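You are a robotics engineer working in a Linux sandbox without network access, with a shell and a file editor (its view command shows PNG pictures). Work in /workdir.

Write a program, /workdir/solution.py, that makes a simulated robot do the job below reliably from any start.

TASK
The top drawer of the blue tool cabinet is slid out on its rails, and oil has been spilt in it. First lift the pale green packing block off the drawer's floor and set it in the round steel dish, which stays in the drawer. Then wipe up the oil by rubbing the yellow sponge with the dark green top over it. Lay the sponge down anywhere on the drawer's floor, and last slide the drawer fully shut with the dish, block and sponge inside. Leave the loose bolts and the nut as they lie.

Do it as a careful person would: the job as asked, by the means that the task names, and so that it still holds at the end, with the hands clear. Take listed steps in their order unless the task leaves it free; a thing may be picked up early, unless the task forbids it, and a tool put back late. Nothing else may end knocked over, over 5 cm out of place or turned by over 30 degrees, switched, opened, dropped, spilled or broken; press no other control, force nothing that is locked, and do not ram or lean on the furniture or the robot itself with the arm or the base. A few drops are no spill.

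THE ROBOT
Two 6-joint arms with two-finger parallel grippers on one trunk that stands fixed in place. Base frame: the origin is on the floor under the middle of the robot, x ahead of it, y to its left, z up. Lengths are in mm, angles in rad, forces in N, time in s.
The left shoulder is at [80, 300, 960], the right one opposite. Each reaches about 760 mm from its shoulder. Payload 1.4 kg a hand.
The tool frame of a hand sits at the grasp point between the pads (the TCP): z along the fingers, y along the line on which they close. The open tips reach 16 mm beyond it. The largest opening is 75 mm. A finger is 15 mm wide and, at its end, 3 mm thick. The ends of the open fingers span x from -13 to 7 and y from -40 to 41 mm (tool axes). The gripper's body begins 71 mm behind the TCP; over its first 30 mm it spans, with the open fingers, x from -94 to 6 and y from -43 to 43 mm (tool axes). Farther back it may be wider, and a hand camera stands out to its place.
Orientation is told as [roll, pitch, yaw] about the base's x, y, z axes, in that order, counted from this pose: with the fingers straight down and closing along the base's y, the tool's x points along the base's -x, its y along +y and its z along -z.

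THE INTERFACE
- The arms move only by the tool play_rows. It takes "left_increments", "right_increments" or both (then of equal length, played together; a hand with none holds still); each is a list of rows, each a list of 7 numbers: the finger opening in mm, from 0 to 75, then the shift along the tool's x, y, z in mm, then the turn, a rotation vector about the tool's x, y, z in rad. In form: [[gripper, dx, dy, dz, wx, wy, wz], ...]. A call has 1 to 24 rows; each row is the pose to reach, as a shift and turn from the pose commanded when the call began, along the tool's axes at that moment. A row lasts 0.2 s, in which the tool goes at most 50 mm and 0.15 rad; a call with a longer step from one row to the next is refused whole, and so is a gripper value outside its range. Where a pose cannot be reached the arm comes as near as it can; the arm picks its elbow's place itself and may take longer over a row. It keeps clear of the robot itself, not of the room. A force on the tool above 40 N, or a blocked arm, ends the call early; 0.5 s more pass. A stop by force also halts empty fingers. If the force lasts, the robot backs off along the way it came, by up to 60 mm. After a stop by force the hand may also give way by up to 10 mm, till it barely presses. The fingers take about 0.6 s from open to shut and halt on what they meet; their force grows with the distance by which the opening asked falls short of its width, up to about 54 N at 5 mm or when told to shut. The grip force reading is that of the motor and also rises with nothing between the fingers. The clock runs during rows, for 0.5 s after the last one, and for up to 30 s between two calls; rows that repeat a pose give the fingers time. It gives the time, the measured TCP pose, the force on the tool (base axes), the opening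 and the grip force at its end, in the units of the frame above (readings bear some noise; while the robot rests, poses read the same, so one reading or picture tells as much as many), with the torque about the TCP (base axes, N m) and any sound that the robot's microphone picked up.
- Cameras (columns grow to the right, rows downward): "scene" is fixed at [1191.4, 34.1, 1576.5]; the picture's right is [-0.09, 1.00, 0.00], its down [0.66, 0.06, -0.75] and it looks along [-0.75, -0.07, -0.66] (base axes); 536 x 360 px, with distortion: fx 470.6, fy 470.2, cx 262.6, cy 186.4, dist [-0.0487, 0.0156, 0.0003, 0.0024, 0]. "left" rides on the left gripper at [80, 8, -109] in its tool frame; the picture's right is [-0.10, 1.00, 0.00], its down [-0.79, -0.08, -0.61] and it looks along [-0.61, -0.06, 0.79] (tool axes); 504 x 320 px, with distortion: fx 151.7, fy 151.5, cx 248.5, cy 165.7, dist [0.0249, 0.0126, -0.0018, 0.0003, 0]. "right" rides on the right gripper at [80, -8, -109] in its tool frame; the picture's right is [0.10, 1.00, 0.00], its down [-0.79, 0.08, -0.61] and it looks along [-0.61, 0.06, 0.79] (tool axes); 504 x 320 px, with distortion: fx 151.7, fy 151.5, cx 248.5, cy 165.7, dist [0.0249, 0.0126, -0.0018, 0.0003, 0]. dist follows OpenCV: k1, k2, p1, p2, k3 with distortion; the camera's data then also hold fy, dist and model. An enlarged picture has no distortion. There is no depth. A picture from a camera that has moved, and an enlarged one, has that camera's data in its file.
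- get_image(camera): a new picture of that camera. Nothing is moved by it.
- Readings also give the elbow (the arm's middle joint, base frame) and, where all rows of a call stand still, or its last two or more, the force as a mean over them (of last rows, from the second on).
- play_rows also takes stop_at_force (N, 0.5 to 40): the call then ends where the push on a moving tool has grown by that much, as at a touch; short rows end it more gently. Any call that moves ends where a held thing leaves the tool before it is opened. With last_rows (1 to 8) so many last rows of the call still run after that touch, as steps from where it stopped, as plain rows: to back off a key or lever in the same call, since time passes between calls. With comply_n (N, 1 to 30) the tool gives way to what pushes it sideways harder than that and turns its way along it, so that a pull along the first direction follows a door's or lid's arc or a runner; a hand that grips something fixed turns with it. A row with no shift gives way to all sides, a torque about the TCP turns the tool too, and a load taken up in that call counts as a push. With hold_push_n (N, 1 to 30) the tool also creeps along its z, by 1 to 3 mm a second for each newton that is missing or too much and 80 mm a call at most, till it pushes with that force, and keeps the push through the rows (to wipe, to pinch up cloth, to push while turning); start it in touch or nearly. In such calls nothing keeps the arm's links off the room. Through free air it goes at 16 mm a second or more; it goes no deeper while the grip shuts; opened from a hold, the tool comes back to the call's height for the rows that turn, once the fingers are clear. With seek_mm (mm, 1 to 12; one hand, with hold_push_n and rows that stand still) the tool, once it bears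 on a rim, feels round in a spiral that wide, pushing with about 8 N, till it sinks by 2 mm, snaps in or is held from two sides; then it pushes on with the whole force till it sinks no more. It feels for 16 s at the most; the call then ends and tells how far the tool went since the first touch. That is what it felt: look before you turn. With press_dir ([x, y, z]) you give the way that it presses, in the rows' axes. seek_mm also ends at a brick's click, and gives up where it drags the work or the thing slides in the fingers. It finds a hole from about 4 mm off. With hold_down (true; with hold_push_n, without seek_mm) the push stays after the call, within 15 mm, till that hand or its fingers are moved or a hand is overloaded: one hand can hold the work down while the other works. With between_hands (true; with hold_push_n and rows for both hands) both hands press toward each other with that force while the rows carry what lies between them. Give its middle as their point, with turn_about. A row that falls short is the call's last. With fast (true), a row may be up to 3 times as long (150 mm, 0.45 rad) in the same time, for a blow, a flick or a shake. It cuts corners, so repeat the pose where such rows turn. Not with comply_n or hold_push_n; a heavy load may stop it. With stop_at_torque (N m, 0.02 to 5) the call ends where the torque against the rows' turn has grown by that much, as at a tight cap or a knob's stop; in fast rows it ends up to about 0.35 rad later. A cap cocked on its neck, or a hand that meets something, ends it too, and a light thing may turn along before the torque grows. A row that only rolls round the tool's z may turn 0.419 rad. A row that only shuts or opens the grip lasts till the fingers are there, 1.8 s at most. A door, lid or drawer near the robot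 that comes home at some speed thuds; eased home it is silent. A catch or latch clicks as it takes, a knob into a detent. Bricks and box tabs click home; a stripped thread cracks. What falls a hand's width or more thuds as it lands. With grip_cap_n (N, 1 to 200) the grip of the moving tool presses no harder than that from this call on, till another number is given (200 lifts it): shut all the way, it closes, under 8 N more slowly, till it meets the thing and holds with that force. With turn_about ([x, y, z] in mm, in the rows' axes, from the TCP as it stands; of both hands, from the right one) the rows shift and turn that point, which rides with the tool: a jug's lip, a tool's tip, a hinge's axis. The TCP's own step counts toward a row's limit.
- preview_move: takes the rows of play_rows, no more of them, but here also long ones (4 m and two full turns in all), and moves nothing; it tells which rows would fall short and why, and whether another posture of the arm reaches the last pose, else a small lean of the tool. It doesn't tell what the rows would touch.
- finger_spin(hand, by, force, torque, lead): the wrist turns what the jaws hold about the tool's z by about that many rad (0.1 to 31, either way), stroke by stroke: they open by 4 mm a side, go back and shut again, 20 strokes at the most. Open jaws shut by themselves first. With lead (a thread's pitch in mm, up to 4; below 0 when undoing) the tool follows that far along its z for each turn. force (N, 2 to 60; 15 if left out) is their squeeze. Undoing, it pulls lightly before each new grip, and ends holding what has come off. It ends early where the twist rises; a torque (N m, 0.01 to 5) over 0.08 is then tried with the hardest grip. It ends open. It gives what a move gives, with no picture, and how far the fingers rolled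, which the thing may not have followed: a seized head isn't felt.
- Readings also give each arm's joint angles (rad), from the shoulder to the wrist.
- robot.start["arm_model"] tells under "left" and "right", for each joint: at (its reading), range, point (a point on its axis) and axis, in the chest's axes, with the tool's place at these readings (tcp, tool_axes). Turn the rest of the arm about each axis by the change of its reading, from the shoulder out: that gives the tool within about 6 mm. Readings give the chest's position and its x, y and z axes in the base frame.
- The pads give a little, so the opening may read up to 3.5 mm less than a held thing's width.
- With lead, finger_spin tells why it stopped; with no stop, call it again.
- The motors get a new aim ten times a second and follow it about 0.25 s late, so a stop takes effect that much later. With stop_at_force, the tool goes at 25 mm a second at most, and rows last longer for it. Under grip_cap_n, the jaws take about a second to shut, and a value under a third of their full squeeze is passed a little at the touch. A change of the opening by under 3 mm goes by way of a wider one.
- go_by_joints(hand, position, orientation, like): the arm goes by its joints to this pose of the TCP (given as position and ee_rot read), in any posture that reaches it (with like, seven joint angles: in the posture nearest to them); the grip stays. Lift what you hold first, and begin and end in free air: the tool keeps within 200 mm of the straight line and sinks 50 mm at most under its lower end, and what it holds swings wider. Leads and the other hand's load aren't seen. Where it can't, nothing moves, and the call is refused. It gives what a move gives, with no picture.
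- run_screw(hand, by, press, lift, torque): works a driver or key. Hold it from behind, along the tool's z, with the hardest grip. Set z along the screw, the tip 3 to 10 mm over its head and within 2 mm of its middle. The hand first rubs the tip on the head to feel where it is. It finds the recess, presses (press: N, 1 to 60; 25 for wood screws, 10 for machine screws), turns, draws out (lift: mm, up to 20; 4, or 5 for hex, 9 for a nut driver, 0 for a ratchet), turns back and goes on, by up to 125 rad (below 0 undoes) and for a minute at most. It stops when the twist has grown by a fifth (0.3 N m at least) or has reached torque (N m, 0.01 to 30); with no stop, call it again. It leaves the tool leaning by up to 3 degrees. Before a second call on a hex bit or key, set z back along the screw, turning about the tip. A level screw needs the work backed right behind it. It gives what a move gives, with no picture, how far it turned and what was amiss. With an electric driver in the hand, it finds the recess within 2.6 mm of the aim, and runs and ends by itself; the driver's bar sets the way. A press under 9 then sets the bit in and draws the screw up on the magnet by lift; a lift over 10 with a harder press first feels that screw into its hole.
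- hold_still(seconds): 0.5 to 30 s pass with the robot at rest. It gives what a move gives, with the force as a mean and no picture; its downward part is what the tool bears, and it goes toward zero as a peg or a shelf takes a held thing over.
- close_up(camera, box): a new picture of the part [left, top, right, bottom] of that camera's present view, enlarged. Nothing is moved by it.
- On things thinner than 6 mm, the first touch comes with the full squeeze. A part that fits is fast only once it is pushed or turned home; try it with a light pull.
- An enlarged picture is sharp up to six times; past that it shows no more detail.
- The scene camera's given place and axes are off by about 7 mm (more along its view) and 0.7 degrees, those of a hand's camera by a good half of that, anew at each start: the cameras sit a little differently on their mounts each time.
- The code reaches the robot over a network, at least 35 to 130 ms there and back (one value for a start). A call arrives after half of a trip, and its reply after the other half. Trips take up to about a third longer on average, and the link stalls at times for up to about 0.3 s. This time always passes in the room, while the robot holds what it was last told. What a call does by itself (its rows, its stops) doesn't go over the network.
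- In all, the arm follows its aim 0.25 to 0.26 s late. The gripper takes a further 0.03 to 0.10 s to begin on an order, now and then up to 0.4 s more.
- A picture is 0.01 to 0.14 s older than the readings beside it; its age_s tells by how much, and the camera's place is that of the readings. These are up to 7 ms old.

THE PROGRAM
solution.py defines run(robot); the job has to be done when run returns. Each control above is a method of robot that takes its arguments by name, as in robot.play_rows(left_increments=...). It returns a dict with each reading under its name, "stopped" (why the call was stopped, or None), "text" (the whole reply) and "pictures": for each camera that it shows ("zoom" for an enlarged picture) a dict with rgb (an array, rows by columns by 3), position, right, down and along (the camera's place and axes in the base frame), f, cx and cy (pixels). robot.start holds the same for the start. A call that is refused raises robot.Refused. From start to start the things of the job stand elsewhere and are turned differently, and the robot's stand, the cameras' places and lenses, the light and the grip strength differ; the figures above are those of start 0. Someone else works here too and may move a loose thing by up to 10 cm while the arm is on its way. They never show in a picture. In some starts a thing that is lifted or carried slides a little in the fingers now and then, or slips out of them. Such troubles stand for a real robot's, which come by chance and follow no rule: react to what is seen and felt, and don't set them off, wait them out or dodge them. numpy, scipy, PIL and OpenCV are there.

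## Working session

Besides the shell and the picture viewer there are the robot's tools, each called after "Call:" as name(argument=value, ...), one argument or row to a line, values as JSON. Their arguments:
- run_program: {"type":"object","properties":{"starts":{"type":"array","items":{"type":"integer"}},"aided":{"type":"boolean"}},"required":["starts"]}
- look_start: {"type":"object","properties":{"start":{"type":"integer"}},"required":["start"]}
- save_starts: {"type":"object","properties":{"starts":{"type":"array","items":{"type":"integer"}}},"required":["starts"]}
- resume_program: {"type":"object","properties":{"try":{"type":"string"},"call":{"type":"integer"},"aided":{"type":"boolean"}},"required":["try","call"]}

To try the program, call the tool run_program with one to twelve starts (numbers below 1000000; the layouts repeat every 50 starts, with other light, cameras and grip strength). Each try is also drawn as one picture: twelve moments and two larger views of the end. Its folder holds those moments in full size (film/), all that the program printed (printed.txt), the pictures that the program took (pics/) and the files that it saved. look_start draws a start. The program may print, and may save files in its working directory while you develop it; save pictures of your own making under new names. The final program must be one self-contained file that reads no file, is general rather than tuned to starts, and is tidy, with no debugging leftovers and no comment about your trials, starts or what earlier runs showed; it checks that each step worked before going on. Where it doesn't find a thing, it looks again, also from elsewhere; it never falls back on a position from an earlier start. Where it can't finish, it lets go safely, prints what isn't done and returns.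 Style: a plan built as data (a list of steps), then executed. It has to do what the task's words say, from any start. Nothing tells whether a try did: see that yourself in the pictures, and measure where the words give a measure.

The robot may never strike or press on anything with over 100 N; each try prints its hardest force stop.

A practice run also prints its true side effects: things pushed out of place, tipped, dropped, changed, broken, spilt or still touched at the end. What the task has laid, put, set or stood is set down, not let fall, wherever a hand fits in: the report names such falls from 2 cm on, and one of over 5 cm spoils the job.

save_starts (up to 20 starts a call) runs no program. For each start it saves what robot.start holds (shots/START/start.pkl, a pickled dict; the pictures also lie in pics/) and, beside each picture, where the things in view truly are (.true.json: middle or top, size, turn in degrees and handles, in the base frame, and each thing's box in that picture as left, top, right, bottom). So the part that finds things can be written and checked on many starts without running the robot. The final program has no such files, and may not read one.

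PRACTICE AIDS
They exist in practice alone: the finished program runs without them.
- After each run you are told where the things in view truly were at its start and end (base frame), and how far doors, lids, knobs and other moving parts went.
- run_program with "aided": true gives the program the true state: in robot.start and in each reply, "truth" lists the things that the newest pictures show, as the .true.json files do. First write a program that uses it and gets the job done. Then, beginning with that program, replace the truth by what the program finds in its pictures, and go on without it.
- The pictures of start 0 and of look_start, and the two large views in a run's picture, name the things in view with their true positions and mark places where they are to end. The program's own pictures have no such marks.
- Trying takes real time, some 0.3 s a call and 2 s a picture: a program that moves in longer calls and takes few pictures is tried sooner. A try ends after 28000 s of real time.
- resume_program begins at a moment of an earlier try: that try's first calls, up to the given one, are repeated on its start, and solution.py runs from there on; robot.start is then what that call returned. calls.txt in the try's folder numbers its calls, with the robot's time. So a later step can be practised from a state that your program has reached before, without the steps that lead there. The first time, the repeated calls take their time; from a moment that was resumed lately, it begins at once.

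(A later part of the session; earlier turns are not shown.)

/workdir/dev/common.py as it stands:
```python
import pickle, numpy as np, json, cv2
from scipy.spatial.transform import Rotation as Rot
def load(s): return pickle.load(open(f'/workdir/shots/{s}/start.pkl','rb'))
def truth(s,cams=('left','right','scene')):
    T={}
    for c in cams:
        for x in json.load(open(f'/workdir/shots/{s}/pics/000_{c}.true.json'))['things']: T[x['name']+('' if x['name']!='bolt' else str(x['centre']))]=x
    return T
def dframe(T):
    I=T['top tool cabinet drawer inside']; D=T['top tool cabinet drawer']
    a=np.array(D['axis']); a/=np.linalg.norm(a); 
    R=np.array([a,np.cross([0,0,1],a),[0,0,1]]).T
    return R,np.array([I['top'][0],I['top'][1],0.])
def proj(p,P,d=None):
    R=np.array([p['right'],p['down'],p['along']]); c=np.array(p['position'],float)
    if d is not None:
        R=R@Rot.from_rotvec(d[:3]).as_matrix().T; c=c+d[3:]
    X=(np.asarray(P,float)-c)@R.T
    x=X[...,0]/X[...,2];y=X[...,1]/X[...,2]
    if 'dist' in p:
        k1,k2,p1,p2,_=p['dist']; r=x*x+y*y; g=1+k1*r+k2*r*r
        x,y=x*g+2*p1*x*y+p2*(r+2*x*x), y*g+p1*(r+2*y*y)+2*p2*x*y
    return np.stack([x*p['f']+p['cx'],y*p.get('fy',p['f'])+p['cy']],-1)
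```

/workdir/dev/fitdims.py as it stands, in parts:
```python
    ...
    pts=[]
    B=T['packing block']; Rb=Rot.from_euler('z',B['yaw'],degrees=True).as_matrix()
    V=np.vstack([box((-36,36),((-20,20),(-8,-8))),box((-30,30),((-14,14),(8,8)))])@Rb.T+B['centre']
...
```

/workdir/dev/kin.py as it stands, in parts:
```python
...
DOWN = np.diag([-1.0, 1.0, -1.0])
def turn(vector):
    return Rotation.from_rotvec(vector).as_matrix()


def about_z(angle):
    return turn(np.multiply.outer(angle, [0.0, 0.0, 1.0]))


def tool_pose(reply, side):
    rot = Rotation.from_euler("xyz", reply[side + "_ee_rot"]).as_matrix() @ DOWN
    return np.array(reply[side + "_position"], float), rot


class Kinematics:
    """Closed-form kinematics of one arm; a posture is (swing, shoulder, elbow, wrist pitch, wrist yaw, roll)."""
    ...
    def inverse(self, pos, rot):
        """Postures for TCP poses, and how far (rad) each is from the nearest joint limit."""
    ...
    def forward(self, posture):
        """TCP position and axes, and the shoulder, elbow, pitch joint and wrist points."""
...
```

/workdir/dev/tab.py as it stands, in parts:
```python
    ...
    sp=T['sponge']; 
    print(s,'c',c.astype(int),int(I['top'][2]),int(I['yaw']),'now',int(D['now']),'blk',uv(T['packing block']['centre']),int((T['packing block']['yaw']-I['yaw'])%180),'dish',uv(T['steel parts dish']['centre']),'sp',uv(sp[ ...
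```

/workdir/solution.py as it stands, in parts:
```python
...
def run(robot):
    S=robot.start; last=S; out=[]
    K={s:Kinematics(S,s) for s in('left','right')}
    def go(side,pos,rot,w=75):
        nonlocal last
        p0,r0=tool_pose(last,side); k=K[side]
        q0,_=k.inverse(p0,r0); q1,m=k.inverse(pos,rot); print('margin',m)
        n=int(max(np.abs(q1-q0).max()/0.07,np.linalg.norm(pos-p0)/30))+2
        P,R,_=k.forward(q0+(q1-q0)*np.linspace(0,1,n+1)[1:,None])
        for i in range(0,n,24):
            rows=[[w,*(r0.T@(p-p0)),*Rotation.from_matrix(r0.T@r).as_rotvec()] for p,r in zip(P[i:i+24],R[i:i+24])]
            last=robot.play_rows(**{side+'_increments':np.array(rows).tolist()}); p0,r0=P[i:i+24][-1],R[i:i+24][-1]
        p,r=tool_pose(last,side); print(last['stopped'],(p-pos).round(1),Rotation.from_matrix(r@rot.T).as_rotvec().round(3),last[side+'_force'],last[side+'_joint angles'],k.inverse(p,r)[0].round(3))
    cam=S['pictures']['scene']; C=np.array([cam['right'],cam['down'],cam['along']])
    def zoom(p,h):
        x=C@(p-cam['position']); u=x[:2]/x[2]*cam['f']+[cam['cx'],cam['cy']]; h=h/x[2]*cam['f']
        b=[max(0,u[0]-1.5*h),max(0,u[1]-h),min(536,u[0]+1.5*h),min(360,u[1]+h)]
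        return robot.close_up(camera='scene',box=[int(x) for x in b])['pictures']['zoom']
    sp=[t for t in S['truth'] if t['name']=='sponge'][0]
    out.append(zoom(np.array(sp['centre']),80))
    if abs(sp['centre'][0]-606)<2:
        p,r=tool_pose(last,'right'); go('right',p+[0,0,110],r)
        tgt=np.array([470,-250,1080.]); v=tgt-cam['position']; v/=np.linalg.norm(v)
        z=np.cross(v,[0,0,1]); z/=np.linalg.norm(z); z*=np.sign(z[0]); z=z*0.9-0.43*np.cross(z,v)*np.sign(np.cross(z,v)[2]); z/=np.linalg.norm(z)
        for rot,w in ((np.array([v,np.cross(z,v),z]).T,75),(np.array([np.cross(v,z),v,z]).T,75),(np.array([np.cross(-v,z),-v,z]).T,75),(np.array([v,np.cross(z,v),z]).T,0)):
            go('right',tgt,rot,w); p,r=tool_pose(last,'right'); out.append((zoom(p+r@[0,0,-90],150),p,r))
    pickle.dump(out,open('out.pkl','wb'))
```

View /workdir/dev/v.png

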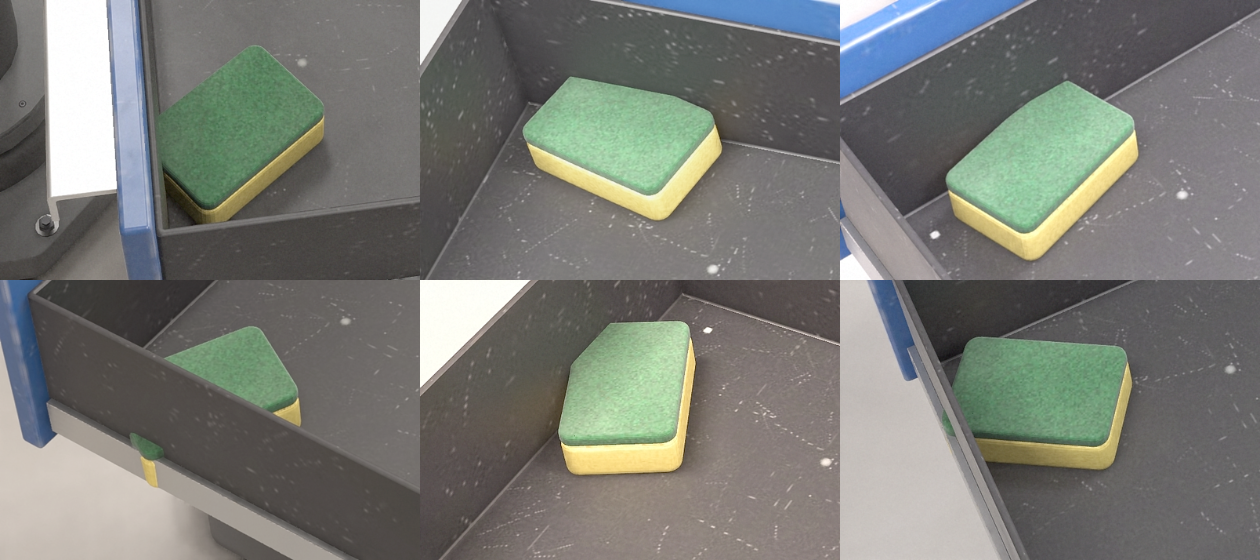

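View /workdir/dev/v2.png

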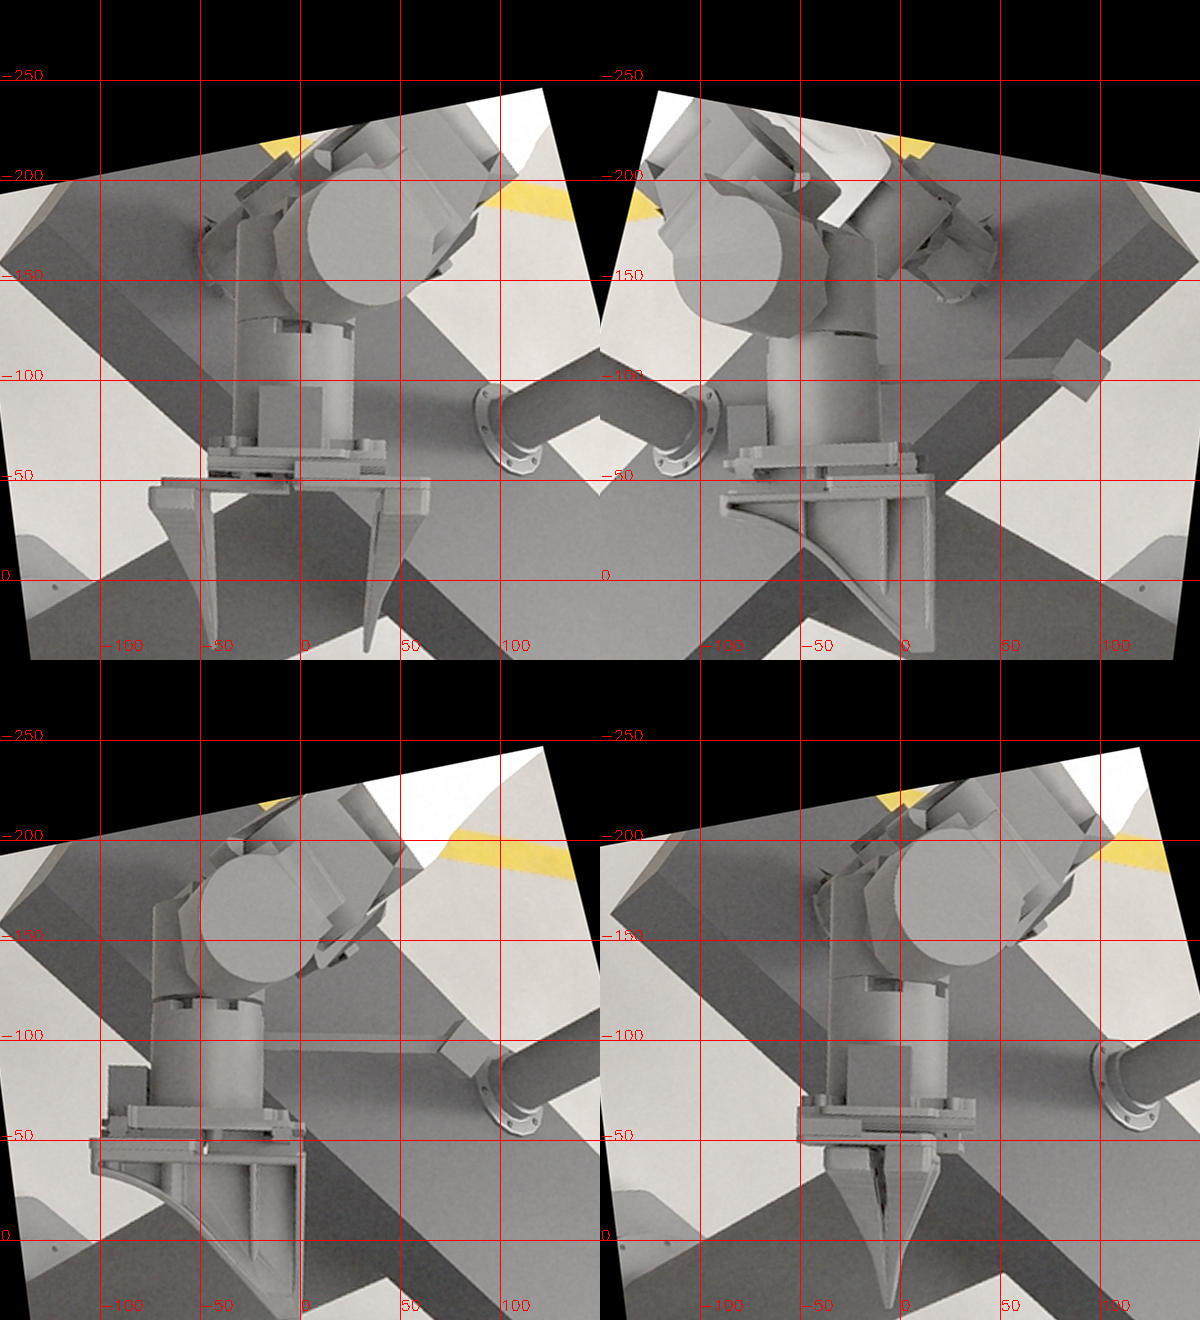

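```bash
cd /workdir/dev; cat > geo.py <<'E'

FLOOR = 795.0
FRONT, SIDE, FACE, TRAVEL = 201.0, 300.0, -170.0, 375.0
HANDLE, HANDLE_Z = 255.0, 912.0
DISH_RADIUS, DISH_HEIGHT = 74.0, 42.0
BLOCK, SPONGE = (72.0, 40.0, 16.0), (90.0, 60.0, 31.0)
TIP = 16.0
UP = np.array([0.0, 0.0, 1.0])

# Boxes (low corner, high corner) in the drawer's frame: u out along the rails, v across, z up.
SLIDING = np.array([[[FRONT, -315, 780], [219, 315, 932]], [[219, -300, 895], [HANDLE, 300, 922]],
                    [[FACE, SIDE, 780], [FRONT, SIDE + 3, 899]], [[FACE, -SIDE - 3, 780], [FRONT, -SIDE, 899]]])
STANDING = np.array([[[-620, -340, 0], [FACE, 340, 972]], [[-620, -330, 960], [-240, 330, 1065]],
                     [[-620, -330, 960], [-370, 330, 1260]]], float)

# Balls (x, y, z, radius) in the tool's frame; a finger's y counts from its pad.
FINGER = np.array([[4, 1.5, 13, 3], [-7, 1.5, 13, 3], [3, 3, 0, 4], [-17, 3, 0, 4], [1, 6, -18, 6], [-30, 5, -18, 5],
                   [-2, 10, -36, 9], [-25, 10, -36, 9], [-48, 8, -38, 8], [-4, 17, -58, 12], [-30, 17, -58, 12],
                   [-58, 15, -60, 11], [-88, 13, -63, 9]], float)
BODY = np.array([[x, y, -79, 11] for x in (-84, -44, -4) for y in (-34, 0, 34)]
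                + [[-44, 0, z, 31] for z in (-105, -135, -165)]
                + [[-82, 0, -102, 17], [10, 0, -118, 10], [35, 0, -118, 10], [60, 0, -118, 11], [86, 0, -120, 21]], float)


def hand_balls(opening):
    finger = FINGER + [0, opening / 2, 0, 0]
    return np.vstack([finger, finger * [1, -1, 1, 1], BODY])


def box_distance(points, boxes):
    nearest = np.inf
    for low, high in boxes:
        gap = np.maximum(low - points, points - high)
        nearest = np.minimum(nearest, np.linalg.norm(np.maximum(gap, 0), axis=-1) + np.minimum(gap.max(-1), 0))
    return nearest


class Drawer:
    def __init__(self, x, y, heading):
        self.origin, self.axes, self.heading = np.array([x, y, 0.0]), about_z(heading), heading

    def local(self, points):
        return (points - self.origin) @ self.axes

    def world(self, points):
        return np.asarray(points, float) @ self.axes.T + self.origin


def clearance(kin, drawer, dish, pos, rot, opening):
    """Per pose: the hand's least gap (mm) to the furniture and the dish, and the room (rad) left in the joints."""
    balls = hand_balls(opening)
    posture, room = kin.inverse(pos, rot)
    points = pos[..., None, :] + balls[:, :3] @ np.swapaxes(rot, -1, -2)
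    gap = box_distance(drawer.local(points), np.vstack([SLIDING, STANDING]))
    if dish is not None:
        rim = np.hypot(np.linalg.norm((points - dish)[..., :2], axis=-1) - DISH_RADIUS + 2,
                       np.maximum(points[..., 2] - FLOOR - DISH_HEIGHT, 0))
        gap = np.minimum(gap, rim)
    gap = np.minimum(gap, np.where(balls[:, 2] < -30, points[..., 2] - FLOOR, np.inf)) - balls[:, 3]
    slack = 0.05 * np.linalg.norm(balls[:, [0, 2]], axis=1)
    return (gap - slack).min(-1), room


def grips(yaw, pitches, rolls):
    """Tool axes that close across a thing lying at this yaw, with their pitch and roll."""
    flip, pitch, roll = (g.ravel() for g in np.meshgrid([0, np.pi], pitches, rolls, indexing="ij"))
    rot = about_z(yaw + flip) @ turn(np.outer(roll, [1, 0, 0])) @ turn(np.outer(pitch, [0, 1, 0])) @ DOWN
    return rot, pitch, roll
E
cat > feas.py <<'E'
from common import *
exec(open('kin.py').read()+open('geo.py').read())
rad=np.radians
def tcp_at(c,rot,h):
    tip=np.array([[7,0,16],[-10,0,16]])@np.swapaxes(rot,-1,-2)
    low=np.take_along_axis(tip,tip[...,2].argmin(-1)[...,None,None],-2)[...,0,:]
    mid=rot@np.array([-2,0,10.])
    p=c-mid; p[...,2]=FLOOR+h-low[...,2]; return p
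def sc(g,m): return np.minimum(g,np.where(m>0,99,m*300-20))
for s in range(50):
    S=load(s);T=truth(s);R,o=dframe(T); dr=Drawer(o[0],o[1],np.arctan2(R[1,0],R[0,0]))
    dish=np.array(T['steel parts dish']['centre']); B=T['packing block']; out=f"{s:2d} ({o[0]:.0f},{o[1]:.0f},{np.degrees(dr.heading):.0f}) "
    res=[]
    for side in('left','right'):
        k=Kinematics(S,side)
        rot,pi,ro=grips(rad(B['yaw']),rad(np.arange(-50,51,5)),rad([-15,-10,-5,0,5,10,15]))
        pick=sc(*clearance(k,dr,dish,tcp_at(np.array(B['centre']),rot,1),rot,58))
        r2=about_z(rad(np.arange(0,360,10)))[:,None]@rot
        pl=np.max([sc(*clearance(k,dr,dish,tcp_at(dish+dr.axes@[a,b,0],r2,3),r2,50)).max(0) for a,b in((0,0),(-12,0),(0,12),(-9,9))],0)
        t=np.minimum(np.minimum(pick,pl),15)-np.degrees(abs(pi))*.1-np.degrees(abs(ro))*.4; i=t.argmax()
        res.append((t[i],f"blk {side[0]} p{np.degrees(pi[i]):4.0f} r{np.degrees(ro[i]):4.0f} gap {pick[i]:4.0f} {pl[i]:4.0f}"))
    out+=max(res)[1]
    sp=T['sponge'];C=np.array(sp['corners']);e=max([C[1]-C[0],C[2]-C[1]],key=lambda x:np.linalg.norm(x[:2])); yaw=np.arctan2(e[1],e[0]); res=[]
    for side in('left','right'):
        k=Kinematics(S,side)
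        rot,pi,ro=grips(yaw,rad(np.arange(-50,51,5)),rad([-20,-15,-10,-5,0,5,10,15,20]))
        pick=sc(*clearance(k,dr,dish,tcp_at(np.array(sp['centre']),rot,8),rot,75))
        r2=about_z(rad(np.arange(0,360,10)))[:,None]@rot
        pl=np.min([sc(*clearance(k,dr,dish,tcp_at(dr.world([95+a,b,0]),r2,8),r2,40)) for a,b in((20,40),(20,-40),(-20,40),(-20,-40))],0).max(0)
        t=np.minimum(np.minimum(pick,pl),15)-np.degrees(abs(pi))*.1-np.degrees(abs(ro))*.4; i=t.argmax(); t2=np.minimum(pl,15)-np.degrees(abs(pi))*.1-np.degrees(abs(ro))*.4; j=t2.argmax()
        res.append((t[i],f" | sp {side[0]} p{np.degrees(pi[i]):4.0f} r{np.degrees(ro[i]):4.0f} gap {pick[i]:4.0f} {pl[i]:4.0f} (pickmax {pick.max():3.0f}; wipe p{np.degrees(pi[j]):3.0f} r{np.degrees(ro[j]):3.0f} {pl[j]:3.0f})"))
    print(out+max(res)[1],flush=True)
E
time python3 feas.py
```

```text
Traceback (most recent call last):
  File "/workdir/dev/feas.py", line 19, in <module>
    pl=np.max([sc(*clearance(k,dr,dish,tcp_at(dish+dr.axes@[a,b,0],r2,3),r2,50)).max(0) for a,b in((0,0),(-12,0),(0,12),(-9,9))],0)
                   ~~~~~~~~~^^^^^^^^^^^^^^^^^^^^^^^^^^^^^^^^^^^^^^^^^^^^^^^^^^^
  File "<string>", line 126, in clearance
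  File "<string>", line 46, in inverse
  File "<string>", line 13, in about_z
  File "<string>", line 9, in turn
  File "scipy/spatial/transform/_rotation.pyx", line 1280, in scipy.spatial.transform._rotation.Rotation.from_rotvec
ValueError: Expected `rot_vec` to have shape (3,) or (N, 3), got (36, 294, 3)

real	0m0.737s
user	0m0.621s
sys	0m0.115s
```

```bash
cd /workdir/dev; python3 - <<'E'
s=open('kin.py').read()
s=s.replace("""    return Rotation.from_rotvec(vector).as_matrix()
""","""    vector = np.asarray(vector, float)
    return Rotation.from_rotvec(vector.reshape(-1, 3)).as_matrix().reshape(vector.shape + (3,))
""")
open('kin.py','w').write(s)
s=open('geo.py').read()
s=s.replace("""    nearest = np.inf
    for low, high in boxes:
        gap = np.maximum(low - points, points - high)
        nearest = np.minimum(nearest, np.linalg.norm(np.maximum(gap, 0), axis=-1) + np.minimum(gap.max(-1), 0))
    return nearest
""","""    points = np.ascontiguousarray(np.moveaxis(points, -1, 0), np.float32)
    nearest = np.inf
    for low, high in boxes.tolist():
        squares = sum(np.maximum(np.maximum(a - p, p - b), 0) ** 2 for a, b, p in zip(low, high, points))
        nearest = np.minimum(nearest, squares)
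    return np.sqrt(nearest)
""")
open('geo.py','w').write(s)
E
time python3 feas.py
```

```text
 0 (577,-3,-135) blk r p  15 r   0 gap   -4   -4 | sp r p   5 r -20 gap   28    5 (pickmax  30; wipe p  0 r  0  28)
 1 (577,68,-135) blk l p -30 r  -5 gap   15   16 | sp r p   0 r -15 gap  -16   13 (pickmax -16; wipe p  0 r-10  23)
 2 (563,-11,135) blk l p -35 r   5 gap    5   12 | sp l p   0 r  -5 gap   14   18 (pickmax  30; wipe p  0 r  0  31)
 3 (577,-3,-135) blk l p   5 r -10 gap    6    9 | sp r p -30 r   0 gap   43   25 (pickmax  43; wipe p  0 r  0  31)
 4 (648,-3,-135) blk l p -35 r  -5 gap   -4   12 | sp r p -40 r  20 gap   24   -4 (pickmax  24; wipe p-30 r 10  15)
 5 (577,-3,-135) blk r p -10 r -10 gap   13   15 | sp r p   0 r  20 gap    1    1 (pickmax  23; wipe p  5 r  0  24)
 6 (577,-3,-135) blk l p -30 r  -5 gap    9   16 | sp r p -30 r   5 gap   10   19 (pickmax  19; wipe p  0 r  0  31)
 7 (577,68,-135) blk l p  -5 r -10 gap   13   15 | sp r p -30 r   0 gap  -16   -3 (pickmax -15; wipe p-35 r  0  19)
 8 (577,68,-135) blk l p  15 r -15 gap    9   -2 | sp r p -30 r   0 gap  -16    1 (pickmax -16; wipe p-35 r  0  19)
 9 (577,68,-135) blk l p   0 r -10 gap    1    2 | sp r p -30 r -10 gap  -22  -10 (pickmax -21; wipe p  0 r-10  22)
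10 (606,90,180) blk l p  15 r   0 gap   -8   -4 | sp r p -45 r   0 gap  -12   20 (pickmax  12; wipe p-45 r  0  20)
11 (612,33,-135) blk l p -10 r -15 gap   19   15 | sp r p -15 r  20 gap  -17    2 (pickmax -16; wipe p-30 r  5  15)
12 (606,90,180) blk l p  10 r -10 gap   -9    4 | sp r p -45 r   0 gap   20   20 (pickmax  31; wipe p-45 r  0  20)
13 (577,68,-135) blk l p  20 r   0 gap    2   -4 | sp r p -50 r  20 gap    5   -0 (pickmax  24; wipe p  0 r-10  19)
14 (577,-3,-135) blk l p -10 r -15 gap   10    9 | sp r p  10 r -15 gap  -12   10 (pickmax -11; wipe p  5 r  0  28)
15 (577,-3,-135) blk l p -10 r  -5 gap   14   19 | sp r p -25 r   5 gap   44   25 (pickmax  45; wipe p  0 r  0  23)
16 (577,-3,-135) blk l p -10 r -10 gap   13   17 | sp r p -50 r   0 gap  -20    6 (pickmax -19; wipe p  5 r  0  28)
17 (577,68,-135) blk l p  -5 r -15 gap   11   10 | sp l p  45 r -20 gap -144  -17 (pickmax -144; wipe p-25 r  0  30)
18 (577,68,-135) blk l p -40 r   0 gap   15   10 | sp r p -20 r  20 gap  -17    1 (pickmax -17; wipe p  0 r-10  23)
19 (577,68,-135) blk l p -30 r   0 gap   14   18 | sp r p -45 r   0 gap  -17    2 (pickmax -16; wipe p  0 r-10  18)
20 (577,68,-135) blk l p -40 r   0 gap   14   13 | sp r p -15 r -20 gap -131    2 (pickmax -131; wipe p 10 r -5  18)
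21 (577,-3,-135) blk r p  10 r  10 gap    7    4 | sp r p -25 r -15 gap    4   10 (pickmax  13; wipe p  0 r  0  29)
22 (577,-3,-135) blk r p -25 r -15 gap   10   13 | sp r p -50 r   0 gap  -16    4 (pickmax -16; wipe p  0 r  0  30)
23 (577,-3,-135) blk l p -10 r -10 gap   13   17 | sp r p -40 r   0 gap  -16   12 (pickmax -16; wipe p  0 r  0  30)
24 (577,-3,-135) blk r p   5 r  15 gap    5    5 | sp r p -45 r   0 gap  -18    4 (pickmax -18; wipe p  5 r  0  27)
25 (577,-3,-135) blk r p   5 r  15 gap    2    5 | sp r p -30 r   0 gap  -16   18 (pickmax -16; wipe p  0 r  0  23)
26 (563,-82,135) blk l p -30 r   0 gap  -16  -18 | sp r p  20 r   0 gap   35   35 (pickmax  39; wipe p-20 r  0  34)
27 (563,-11,135) blk l p  20 r  15 gap   -9   -5 | sp r p  30 r  10 gap   14   17 (pickmax  25; wipe p-30 r  0  34)
28 (606,90,180) blk l p   0 r  15 gap    3    3 | sp l p -50 r  10 gap    6    2 (pickmax  22; wipe p  0 r  0  32)
29 (606,90,180) blk l p -30 r -15 gap   10   11 | sp r p -40 r   0 gap  -10   -1 (pickmax  -9; wipe p-45 r  0  20)
30 (577,68,-135) blk l p -45 r  -5 gap    4    3 | sp r p  20 r -15 gap    5    5 (pickmax   8; wipe p  0 r-10  22)
31 (577,68,-135) blk l p -35 r   0 gap   10   16 | sp r p -40 r   0 gap  -16   -8 (pickmax -16; wipe p  0 r-10  22)
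32 (577,68,-135) blk l p  20 r   5 gap   -4   -1 | sp r p -35 r  10 gap   24    6 (pickmax  30; wipe p  0 r-10  22)
33 (577,-3,-135) blk l p -15 r -10 gap   13   14 | sp r p -30 r   0 gap  -16   21 (pickmax -16; wipe p  0 r  0  28)
34 (563,-82,135) blk r p -50 r -15 gap   -1   -4 | sp r p  15 r   0 gap   39   28 (pickmax  39; wipe p 15 r  0  28)
35 (634,-153,135) blk l p -40 r   0 gap  -26  -16 | sp r p  15 r  10 gap   20   13 (pickmax  23; wipe p-30 r  0  34)
36 (577,-3,-135) blk l p -20 r  15 gap    6   12 | sp r p  20 r -15 gap   22   19 (pickmax  31; wipe p  0 r  0  26)
37 (577,68,-135) blk l p  -5 r -10 gap   13   14 | sp r p -10 r -20 gap  -18    3 (pickmax -17; wipe p  0 r-10  22)
38 (577,-3,-135) blk l p   5 r -15 gap    5    5 | sp r p  20 r -20 gap    2   -2 (pickmax   2; wipe p  5 r  0  26)
39 (577,-3,-135) blk l p  10 r -15 gap    2    1 | sp r p -35 r   0 gap  -16    6 (pickmax -16; wipe p  5 r  0  27)
40 (577,-3,-135) blk l p -25 r   0 gap   16   24 | sp r p -30 r   0 gap  -16   18 (pickmax -16; wipe p  5 r  0  23)
41 (577,-3,-135) blk l p  20 r -15 gap    6   -3 | sp r p  10 r   0 gap  -15   18 (pickmax -15; wipe p  5 r  0  27)
42 (577,68,-135) blk l p -30 r   0 gap   19   20 | sp r p -40 r   5 gap   33   23 (pickmax  36; wipe p  0 r-10  21)
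43 (577,68,-135) blk l p -45 r   0 gap    7    7 | sp r p -30 r -15 gap  -16   -3 (pickmax -16; wipe p  0 r-10  23)
44 (577,68,-135) blk l p -40 r   0 gap   17   13 | sp r p -30 r -20 gap  -15   -2 (pickmax -15; wipe p  0 r-10  23)
45 (577,68,-135) blk l p -35 r   0 gap   16   17 | sp r p -35 r   0 gap   -3    4 (pickmax   1; wipe p  0 r-10  19)
46 (577,-3,-135) blk r p -25 r -15 gap   14   13 | sp r p   0 r  15 gap   17   15 (pickmax  25; wipe p  0 r  0  31)
47 (577,68,-135) blk l p  -5 r -15 gap    2    4 | sp r p -40 r   5 gap   30    4 (pickmax  30; wipe p  0 r-10  22)
48 (577,68,-135) blk l p -40 r -10 gap    3    3 | sp r p -35 r   0 gap   -7    4 (pickmax   4; wipe p  0 r-10  21)
49 (577,-3,-135) blk l p -40 r  -5 gap    2    8 | sp r p -30 r   0 gap   38   22 (pickmax  40; wipe p  0 r  0  23)
real	1m30.232s
user	1m23.005s
sys	0m7.200s
```

```bash
cd /workdir/dev; cat >> geo.py <<'E'


def search(score, low, high, count=1500, rounds=7):
    """The best point of a box for a vectorised score, by mutating the best samples."""
    rng = np.random.default_rng(0)
    low, high = np.array(low, float), np.array(high, float)
    points = rng.uniform(low, high, (3 * count, len(low)))
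    values = score(points)
    for spread in np.geomspace(0.15, 0.015, rounds):
        best = np.argsort(-values)[:count // 25]
        fresh = points[rng.choice(best, count)] + rng.normal(size=(count, len(low))) * spread * (high - low)
        fresh = np.clip(fresh, low, high)
        points, values = np.vstack([points[best], fresh]), np.concatenate([values[best], score(fresh)])
    return points[values.argmax()], values.max()


def apply(rot, vector):
    return (rot @ np.asarray(vector, float)[..., None])[..., 0]


def tool_axes(yaw, pitch, roll):
    return about_z(yaw) @ turn(np.multiply.outer(roll, [1, 0, 0])) @ turn(np.multiply.outer(pitch, [0, 1, 0])) @ DOWN


def tip_depth(rot, opening):
    """How far the lowest corner of the fingertips lies below the TCP."""
    down = -rot[..., 2, :]
    return TIP * down[..., 2] + np.maximum(7 * down[..., 0], -10 * down[..., 0]) + np.abs(down[..., 1]) * (opening / 2 + 2)


def over(spot, rot, opening, height):
    """The TCP position with the pads over a spot and the lowest fingertip at a height above the floor."""
    pos = spot - apply(rot, [-2, 0, 10])
    pos[..., 2] = FLOOR + height + tip_depth(rot, opening)
    return pos
E
cat > feas.py <<'E'
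from common import *
import sys
exec(open('kin.py').read()+open('geo.py').read())
rad=np.radians;deg=np.degrees
def sc(k,dr,dish,p,r,w):
    g,m=clearance(k,dr,dish,p,r,w); m=np.minimum(m,k.inverse(p+[0,0,50],r)[1]); return np.minimum(g,15)+np.minimum(m,0)*300
for s in range(int(sys.argv[1]),50,2):
    S=load(s);T=truth(s);R,o=dframe(T); dr=Drawer(o[0],o[1],np.arctan2(R[1,0],R[0,0]))
    dish=np.array(T['steel parts dish']['centre']); B=T['packing block']; out=f"{s:2d} "
    res=[]; c=np.array(B['centre']); yaw=rad(B['yaw']); a=about_z(yaw)[:,0]; pm=-99
    for side in('left','right'):
      k=Kinematics(S,side)
      for flip in (0,np.pi):
        def parts(x):
            rot=tool_axes(yaw+flip+x[:,2],x[:,0],x[:,1]); p=over(c+x[:,3:4]*a,rot,50,1)
            pick=sc(k,dr,dish,p,rot,56)
            M=turn(np.c_[x[:,5:7],0*x[:,0]])@about_z(x[:,4])
            V=np.array([[i,j,-8] for i in(-36,36) for j in(-20,20)])@about_z(yaw).T
            drop=-(V@np.swapaxes(M,1,2))[...,2].min(1)
            c2=np.c_[dish[:2]+x[:,7:9],FLOOR+2+drop]
            pl=sc(k,dr,dish,c2+apply(M,p-c),M@rot,50)
            return pick,pl
        def f(x):
            pick,pl=parts(x)
            return np.minimum(pick,pl)+.2*(pick+pl)-(deg(x[:,0])/25)**2-(deg(x[:,1])/6)**2-(deg(x[:,2])/8)**2-(x[:,3]/12)**2-(deg(x[:,5])**2+deg(x[:,6])**2)/100-(x[:,7]**2+x[:,8]**2)/64
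        hi=np.r_[rad([60,15,20]),20,np.pi,.35,.35,14,14]
        x,v=search(f,-hi,hi,800); pk,pl=parts(x[None])
        res.append((v,f"{v:5.0f} {side[0]} p,r,y{deg(x[:3]).round().astype(int)} sl {x[3]:.0f} tilt {deg(np.hypot(*x[5:7])):.0f} off {np.hypot(*x[7:]):.0f} gap {pk[0]:.0f} {pl[0]:.0f}"))
    print(out+max(res)[1],flush=True)
E
export OMP_NUM_THREADS=1; (python3 feas.py 0 > a0 & python3 feas.py 1 > a1; wait); sort -k2 -n a0 a1 | head -24
```

```text
35   -27 l p,r,y[-32   1  -5] sl -3 tilt 11 off 10 gap -16 -16
26   -20 l p,r,y[-29   1  -5] sl -0 tilt 11 off 3 gap -16 12
27    -8 l p,r,y[20 11 -4] sl -7 tilt 8 off 6 gap -1 -1
10    -7 l p,r,y[17 -9  6] sl 11 tilt 10 off 3 gap -4 15
12    -5 l p,r,y[  3  -7 -18] sl -18 tilt 18 off 2 gap 4 11
34    -5 r p,r,y[-37  -6   3] sl -12 tilt 18 off 5 gap 6 1
47     2 l p,r,y[  4 -15  13] sl -1 tilt 9 off 2 gap 7 15
25     3 l p,r,y[-31 -15  -8] sl 6 tilt 6 off 1 gap 7 15
28     3 l p,r,y[-32 -15 -11] sl -6 tilt 5 off 1 gap 8 15
 8     7 l p,r,y[ 24 -15  16] sl 8 tilt 15 off 7 gap 15 15
24     8 l p,r,y[-37 -14  -8] sl 5 tilt 6 off 1 gap 12 15
14     9 r p,r,y[  1  13 -13] sl 20 tilt 3 off 2 gap 13 15
22     9 l p,r,y[-34 -15  -6] sl 14 tilt 13 off 4 gap 15 15
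38    10 l p,r,y[ -5 -15 -13] sl -14 tilt 9 off 5 gap 15 15
39    10 l p,r,y[-26  11  15] sl 15 tilt 9 off 5 gap 15 15
 4    11 l p,r,y[-43  -1 -12] sl 14 tilt 12 off 13 gap 15 15
21    12 r p,r,y[10  8  1] sl 15 tilt 10 off 10 gap 13 14
29    12 l p,r,y[  5  13 -10] sl 15 tilt 8 off 8 gap 15 15
32    12 l p,r,y[-43  -2 -11] sl 12 tilt 17 off 4 gap 15 15
 0    13 l p,r,y[-40  -7 -14] sl 7 tilt 5 off 6 gap 15 15
17    13 l p,r,y[ -3 -14   3] sl -8 tilt 6 off 4 gap 14 15
30    13 l p,r,y[ 17   9 -10] sl -6 tilt 15 off 6 gap 14 15
41    13 l p,r,y[-37   9  12] sl -5 tilt 5 off 7 gap 15 15
46    13 l p,r,y[-26 -14   1] sl 7 tilt 4 off 7 gap 15 15
```

```bash
cd /workdir/dev; cat > exp2.py <<'E'

import pickle
rad=np.radians;deg=np.degrees
class Hand:
    def __init__(s,robot,side):
        s.robot,s.side=robot,side; s.kin=Kinematics(robot.start,side); s.opening=75.; s.note(robot.start)
    def note(s,r):
        s.pos,s.rot=tool_pose(r,s.side); s.force=np.array(r[s.side+'_force']); s.width=r[s.side+'_width']; s.reply=r
    def play(s,P,R=None,**kw):
        P=np.atleast_2d(P); R=np.broadcast_to(s.rot if R is None else R,(len(P),3,3)); p0,r0=s.pos,s.rot
        for i in range(0,len(P),24):
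            rows=np.c_[np.full(len(P[i:i+24]),s.opening),(P[i:i+24]-p0)@r0,Rotation.from_matrix(r0.T@R[i:i+24]).as_rotvec()]
            k=dict(kw)
            if 'press_dir' in k: k['press_dir']=(r0.T@k['press_dir']).tolist()
            r=s.robot.play_rows(**{s.side+'_increments':rows.tolist()},**k); s.note(r); p0,r0=P[i:i+24][-1],R[i:i+24][-1]
            if r['stopped']: return r['stopped']
    def line(s,pos,rot=None,step=15,**kw):
        rot=s.rot if rot is None else rot; w=Rotation.from_matrix(rot@s.rot.T).as_rotvec()
        n=int(max(np.linalg.norm(pos-s.pos)/step,np.linalg.norm(w)/.08))+1; t=np.arange(1,n+1)[:,None]/n
        return s.play(s.pos+t*(pos-s.pos),turn(t*w)@s.rot,**kw)
    def settle(s,pos,rot):
        for _ in range(4):
            e=pos-s.pos
            if np.linalg.norm(e)<1.5: break
            s.line(pos,rot)
    def grip(s,w,**kw):
        s.opening=w; return s.play([s.pos]*2,**kw)
    def route(s,dr,dish,q1,margin=25):
        q0=s.kin.inverse(s.pos,s.rot)[0]; t=np.linspace(0,1,31); Q=q0+t[:,None]*(q1-q0); L=np.arange(0,.62,.02); e=np.array([0,-1,0,0,0,0])
        P,R,_=s.kin.forward(Q[:,None]+L[:,None]*e); g=clearance(s.kin,dr,dish,P,R,s.opening)[0]
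        need=np.minimum(margin,np.minimum(g[0,0]-2+t*300,g[-1,0]-2+(1-t)*300))
        bad=g<need[:,None]; lift=np.where(bad,L+.02,0).max(1)
        lift=np.minimum(np.maximum.accumulate(lift),np.maximum.accumulate(lift[::-1])[::-1])
        Q=np.vstack([q0,Q+lift[:,None]*e,q1]); P,R,_=s.kin.forward(Q)
        d=np.maximum(np.linalg.norm(np.diff(P,axis=0),axis=1)/28,Rotation.from_matrix(R[1:]@np.swapaxes(R[:-1],1,2)).magnitude()/.1); d=np.r_[0,np.cumsum(d)]
        n=int(d[-1])+2; u=np.arange(1,n+1)/n*d[-1]; Q=np.stack([np.interp(u,d,q) for q in Q.T],1); P,R,_=s.kin.forward(Q)
        st=s.play(P,R); s.log(f'route lift {lift.max():.2f} gap {clearance(s.kin,dr,dish,P,R,s.opening)[0].min():.0f} {st}',P[-1])
    def log(s,m,ref=None):
        print(m,'| t',s.reply['t'],s.pos.round(1),'' if ref is None else ('err',(s.pos-ref).round(1).tolist()),'F',s.force,'w',s.width,s.reply[s.side+'_finger_force'])
def sc(k,dr,dish,p,r,w,up=50):
    g,m=clearance(k,dr,dish,p,r,w); m=np.minimum(m,k.inverse(p+[0,0,up],r)[1]); return np.minimum(g,15)+np.minimum(m,0)*300
def run(robot):
    out=[]; T={t['name']:t for t in robot.start['truth']}
    def see(tag,cam,c=None,h=80,hand=None):
        r=robot.get_image(camera=cam); p=r['pictures'][cam]; T.update({t['name']:t for t in r['truth']}); z=None
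        if c is not None:
            x=np.array([p['right'],p['down'],p['along']])@(c-p['position']); u=x[:2]/x[2]*p['f']+[p['cx'],p['cy']]; h=h/x[2]*p['f']; H,W=p['rgb'].shape[:2]
            z=robot.close_up(camera=cam,box=[int(x) for x in[max(0,u[0]-1.5*h),max(0,u[1]-h),min(W,u[0]+1.5*h),min(H,u[1]+h)]])['pictures']['zoom']
        out.append(dict(tag=tag,cam=cam,pic=p,zoom=z,T=dict(T),pose=hand and (hand.pos,hand.rot,hand.width))); pickle.dump(out,open('out.pkl','wb'))
    I=T['top tool cabinet drawer inside']; a=T['top tool cabinet drawer']['axis']; dr=Drawer(I['top'][0],I['top'][1],np.arctan2(a[1],a[0]))
    H={s:Hand(robot,s) for s in('left','right')}; dish=np.array(T['steel parts dish']['centre'])
    def park(h): h.route(dr,dish,np.array([.3 if h.side=='left' else -.3,-.35,1.95,1.1,0,0]))
    for h in H.values(): h.line(h.pos+[0,0,40]); park(h)
    oil=dr.world([95,0,FLOOR]); see('parked','scene',oil,150)
    B=T['packing block']; c=np.array(B['centre']); yaw=rad(B['yaw']); a=about_z(yaw)[:,0]; res=[]
    for h in H.values():
      for flip in (0,np.pi):
        def parts(x):
            rot=tool_axes(yaw+flip+x[:,2],x[:,0],x[:,1]); p=over(c+x[:,3:4]*a,rot,50,1)
            M=turn(np.c_[x[:,5:7],0*x[:,0]])@about_z(x[:,4]); V=np.array([[i,j,-8] for i in(-36,36) for j in(-20,20)])@about_z(yaw).T
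            c2=np.c_[dish[:2]+x[:,7:9],FLOOR+2-(V@np.swapaxes(M,1,2))[...,2].min(1)]
            return p,rot,c2+apply(M,p-c),M@rot
        def f(x):
            p,r,p2,r2=parts(x); pick,pl=sc(h.kin,dr,dish,p,r,56),sc(h.kin,dr,dish,p2,r2,50)
            return np.minimum(pick,pl)+.2*(pick+pl)-(deg(x[:,0])/25)**2-(deg(x[:,1])/6)**2-(deg(x[:,2])/8)**2-(x[:,3]/12)**2-(deg(x[:,5])**2+deg(x[:,6])**2)/100-(x[:,7]**2+x[:,8]**2)/64-x[:,4]**2*.3
        hi=np.r_[rad([60,15,20]),20,np.pi,.35,.35,14,14]; x,v=search(f,-hi,hi,800); res.append((v,h,x,[y[0] for y in parts(x[None])]))
    v,h,x,(p,r,p2,r2)=max(res,key=lambda x:x[0]); print(h.side,v,x.round(2))
    h.opening=58; h.route(dr,dish,h.kin.inverse(p+[0,0,50],r)[0]); h.settle(p+[0,0,50],r); h.log('hover',p+[0,0,50]); see('block50',h.side,c,60,h)
    h.line(p+[0,0,22],r); h.settle(p+[0,0,22],r); h.log('low',p+[0,0,22]); see('block22',h.side,c,60,h)
    for i in range(13): h.line(h.pos-[0,0,3]); h.log('step',p)
    h.line(h.pos+[0,0,40]); h.settle(p+[0,0,30],r); h.line(p+[0,0,15],r); h.log('pre',p)
    st=h.line(p-[0,0,20],r,step=3,stop_at_force=6); h.log(f'touch {st}',p)
    h.grip(0); h.log('shut',p); see('blockheld0',h.side,c,60,h)
    h.line(h.pos+[0,0,65]); h.log('lifted',p); see('blockheld',h.side,h.pos,60,h); print(T['packing block'],c)
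    h.route(dr,dish,h.kin.inverse(p2+[0,0,55],r2)[0],15); h.settle(p2+[0,0,55],r2); see('dish',h.side,dish,110,h)
    h.line(p2+[0,0,15],r2); st=h.line(p2-[0,0,20],r2,step=3,stop_at_force=6); h.log(f'touch {st}',p2); see('placed',h.side,dish,110,h); print(T['packing block'],dish)
    h.grip(52); h.line(h.pos+[0,0,65]); see('released',h.side,dish,110,h); print(T['packing block']); park(h)
    see('parked2','scene',oil,150)
    sp=T['sponge'];C=np.array(sp['corners']);e=max([C[1]-C[0],C[2]-C[1]],key=lambda x:np.linalg.norm(x[:2])); yaw=np.arctan2(e[1],e[0]); c=np.array(sp['centre']); res=[]
    for h in H.values():
      for flip in (0,np.pi):
        def f(x):
            rot=tool_axes(yaw+flip+0*x[:,0],x[:,0],x[:,1]); pick=sc(h.kin,dr,dish,over(c,rot,75,8),rot,75); r2=about_z(x[:,2])@rot
            pl=np.min([sc(h.kin,dr,dish,over(dr.world([95+a,b,0]),r2,40,8),r2,40,30) for a,b in((20,40),(20,-40),(-20,40),(-20,-40))],0)
            return np.minimum(pick,pl)+.2*(pick+pl)-(deg(x[:,0])/25)**2-(deg(x[:,1])/6)**2-x[:,2]**2*.3
        hi=rad([60,20,180]); x,v=search(f,-hi,hi,500); res.append((v,h,x,tool_axes(yaw+flip,x[0],x[1])))
    v,h,x,r=max(res,key=lambda x:x[0]); print(h.side,v,x.round(2)); p=over(c,r,75,8); r2=about_z(x[2])@r
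    h.opening=75; h.route(dr,dish,h.kin.inverse(p+[0,0,55],r)[0]); h.settle(p+[0,0,55],r); see('sponge55',h.side,c,75,h)
    h.line(p+[0,0,35],r); h.settle(p+[0,0,35],r); see('sponge35',h.side,c,75,h)
    h.line(p,r,step=6); h.settle(p,r); h.log('at sponge',p); see('sponge0',h.side,c,75,h)
    for w in(55,45,35): h.grip(w); h.log('grip')
    see('sponge held',h.side,c,75,h); h.line(h.pos+[0,0,35]); h.log('lifted',p); see('lifted','scene',h.pos,80,h); print(T['sponge'])
    p2=over(oil,r2,40,8); h.route(dr,dish,h.kin.inverse(p2+[0,0,25],r2)[0],10); h.settle(p2+[0,0,25],r2); see('over oil',h.side,oil,90,h)
    h.line(p2+[0,0,3],r2); h.log('down',p2); h.play([h.pos]*8,hold_push_n=5,press_dir=-UP); h.log('pressed',p2); print(h.reply['text'].split('\n')[-3:])
    for k in range(3):
        t=np.arange(1,25)/24*4*np.pi; P=p2+np.c_[20*np.sin(t),35*np.sin(t+.8),0*t]@dr.axes.T; P[:,2]=h.pos[2]
        st=h.play(P,r2,hold_push_n=5,press_dir=-UP); h.log(f'rub {st}',p2); see('rub','scene',oil,90,h); print(T['sponge']['centre'],T['sponge']['top_z'])
    h.line(h.pos+[0,0,30]); h.route(dr,dish,h.kin.inverse(p+[0,0,25],r)[0],10); h.settle(p+[0,0,25],r); h.line(p,r); h.grip(75); h.line(h.pos+[0,0,60]); park(h); see('after','scene',oil,90,h)
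    res=[]
    for h in H.values():
        def poses(x,u):
            rot=tool_axes(dr.heading+np.pi+x[:,2],-x[:,1],0*x[:,0]); return dr.world(np.c_[np.full(len(x),u),x[:,0],np.full(len(x),HANDLE_Z)])-apply(rot,[-2,0,TIP]),rot
        def f(x): return np.min([np.minimum(h.kin.inverse(*poses(x,u))[1],.3) for u in(HANDLE+35,HANDLE-200,HANDLE-TRAVEL-25)],0)*100-(x[:,0]/150)**2-(deg(x[:,1]-.9)/10)**2-(deg(x[:,2])/15)**2
        x,v=search(f,[-260,.7,-.7],[260,1.3,.7],300); res.append((v,h,x,[y[0] for y in poses(x[None],HANDLE)]))
    v,h,x,(p,r)=max(res,key=lambda x:x[0]); print(h.side,v,x.round(2)); a=dr.axes[:,0]
    h.opening=0; h.route(dr,dish,h.kin.inverse(p+35*a,r)[0]); h.settle(p+35*a,r); see('push',h.side,None,0,h)
    for d in (-10,-60,-150,-250,-340,-360,-370,-378,-385,-392):
        st=h.line(p+d*a,r,step=8); h.log(f'push {d} {st} {(h.pos-p)@a:.1f}',p+d*a); print([l for l in h.reply['text'].split('\n') if 'sound' in l or 'hear' in l])
    see('pushed','scene',h.pos,150,h); h.line(h.pos+60*a); park(h); see('end','scene')
E
cat kin.py geo.py exp2.py > ../solution.py
```

```text
(no output)
```

Call:
run_program(
  starts=[15],
  aided=true,
)

```text
start 15: the program ran to its end; ended at 143 s after 133 calls; force stops 0; side effects: shim block was dragged, not carried; picture: runs/007_start15/film.png
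truly, at the start (base frame, mm): packing block middle [445.0, -57.0, 803.0], turned 145.0 degrees; steel parts dish middle [376.0, 115.0, 816.0], turned 148.0 degrees; sponge middle [623.0, -153.0, 811.0]; top tool cabinet drawer inside top [577.0, -3.0, 795.0], turned -45.0 degrees; top tool cabinet drawer middle [506.0, -74.0, 838.0], slid to 375.0 (shut 0.0, open 375.0); index card middle [658.0, 304.0, 961.0], turned -45.0 degrees; rubber stamp middle [707.0, 467.0, 997.0], turned -45.0 degrees
truly, at the end (base frame, mm): top tool cabinet drawer middle [771.0, 191.0, 838.0], slid to 0.0 (shut 0.0, open 375.0); index card middle [658.0, 304.0, 961.0], turned -45.0 degrees; rubber stamp middle [707.0, 467.0, 997.0], turned -45.0 degrees
truly, parts that move: top tool cabinet drawer slides from 0 (shut) to 375 (open) mm: 375 at the start, -0 to 375 on the way, 0 at the end; second tool cabinet drawer slides from 0 (shut) to 375 (open) mm: 0 at the start, 0 to 0 on the way, 0 at the end; third tool cabinet drawer slides from 0 (shut) to 375 (open) mm: 0 at the start, 0 to 0 on the way, 0 at the end
67.0}
route lift 0.00 gap 38 None | t 73.4 [501.9 -65.7 834.6] ('err', [-3.6, -1.1, -12.0]) F [ 9.6  7.1 -0.5] w 35.4 7.9
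down | t 77.8 [506.7 -63.8 828.6] ('err', [1.2, 0.8, 7.0]) F [4.2 2.7 1. ] w 35.4 7.6
pressed | t 80.0 [508.  -63.1 821.8] ('err', [2.5, 1.5, 0.2]) F [-1.9 -1.6  4.4] w 35.5 8.7
["right joints allow a turn about the tool's z of: [0.349, -3.665]", 'chest position: [0.1, -0.0, 960.0]', 'chest axes: [[1.0, 0.0, 0.0001], [0.0, 1.0, 0.0], [-0.0001, 0.0, 1.0]]']
rub None | t 85.3 [518.3 -59.9 816.6] ('err', [12.8, 4.7, -5.0]) F [0.  6.3 9.4] w 35.7 9.3
[520.0, -63.0, 810.0] 827.0
rub None | t 90.9 [529.2 -83.7 815.7] ('err', [23.7, -19.1, -5.9]) F [1.9 7.1 9.4] w 35.7 9.7
[531.0, -87.0, 810.0] 827.0
rub None | t 96.4 [523.8 -81.5 815.2] ('err', [18.3, -16.9, -6.4]) F [-0.7  6.6 10.1] w 35.8 10.1
[526.0, -85.0, 810.0] 827.0
route lift 0.00 gap 47 None | t 99.5 [ 614.  -158.6  840.1] ('err', [-3.1, -9.5, -7.5]) F [0.5 0.9 0.4] w 35.4 7.7
route lift 0.02 gap 28 None | t 110.6 [ 289.  -368.6 1021.5] ('err', [-0.1, 2.2, -3.4]) F [4.5 0.6 4.8] w 75.0 0.1
left 24.606186276783966 [-120.65    0.91   -0.57]
route lift 0.08 gap 24 None | t 116.0 [ 272.5 -121.8  922.3] ('err', [-0.6, 3.9, 2.0]) F [-0.7 11.6 -1.3] w 0.0 42.5
push -10 None 4.3 | t 120.9 [ 294.3 -103.5  916.9] ('err', [-10.6, -9.6, -3.4]) F [-2.3  0.2  0. ] w 0.0 41.8
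[]
push -60 None -54.5 | t 123.3 [336.5 -62.5 916.7] ('err', [-3.8, -4.0, -3.6]) F [-0.9 -7.4 -0.9] w 0.0 42.2
[]
push -150 None -148.0 | t 126.2 [401.    5.2 922.7] ('err', [-2.9, 0.1, 2.4]) F [ 0.3 -6.7 -2. ] w 0.0 41.9
[]
push -250 None -251.0 | t 129.4 [472.6  79.3 926.7] ('err', [-2.0, 3.5, 6.4]) F [ 0.7 -5.4 -2.5] w 0.0 42.1
[]
push -340 None -337.8 | t 132.4 [532.  142.6 929.5] ('err', [-6.3, 3.1, 9.2]) F [-7.9 -0.1 -1.1] w 0.0 42.4
[]
push -360 None -373.3 | t 133.8 [557.1 167.8 929.8] ('err', [4.7, 14.2, 9.5]) F [-4.7 -1.1  2.6] w 0.0 42.7
['heard: click']
push -370 None -372.9 | t 134.7 [560.1 164.2 928.5] ('err', [0.6, 3.5, 8.2]) F [-7.5  0.3  1.3] w 0.0 42.4
[]
push -378 None -373.6 | t 135.7 [565.9 159.4 924.7] ('err', [0.8, -6.9, 4.4]) F [-12.8   1.5   3.1] w 0.0 42.1
[]
push -385 None -375.3 | t 136.7 [569.1 158.5 918.9] ('err', [-1.0, -12.8, -1.4]) F [-12.7  -1.2   3.5] w 0.0 42.6
[]
push -392 None -376.8 | t 137.8 [570.1 159.7 917.8] ('err', [-4.9, -16.5, -2.5]) F [-12.5  -3.8   3.2] w 0.0 41.9
[]
route lift 0.08 gap 24 None | t 143.4 [ 289.1  371.8 1031.2] ('err', [-1.7, 0.5, 6.0]) F [2.1 0.  2.6] w 0.0 41.9
```

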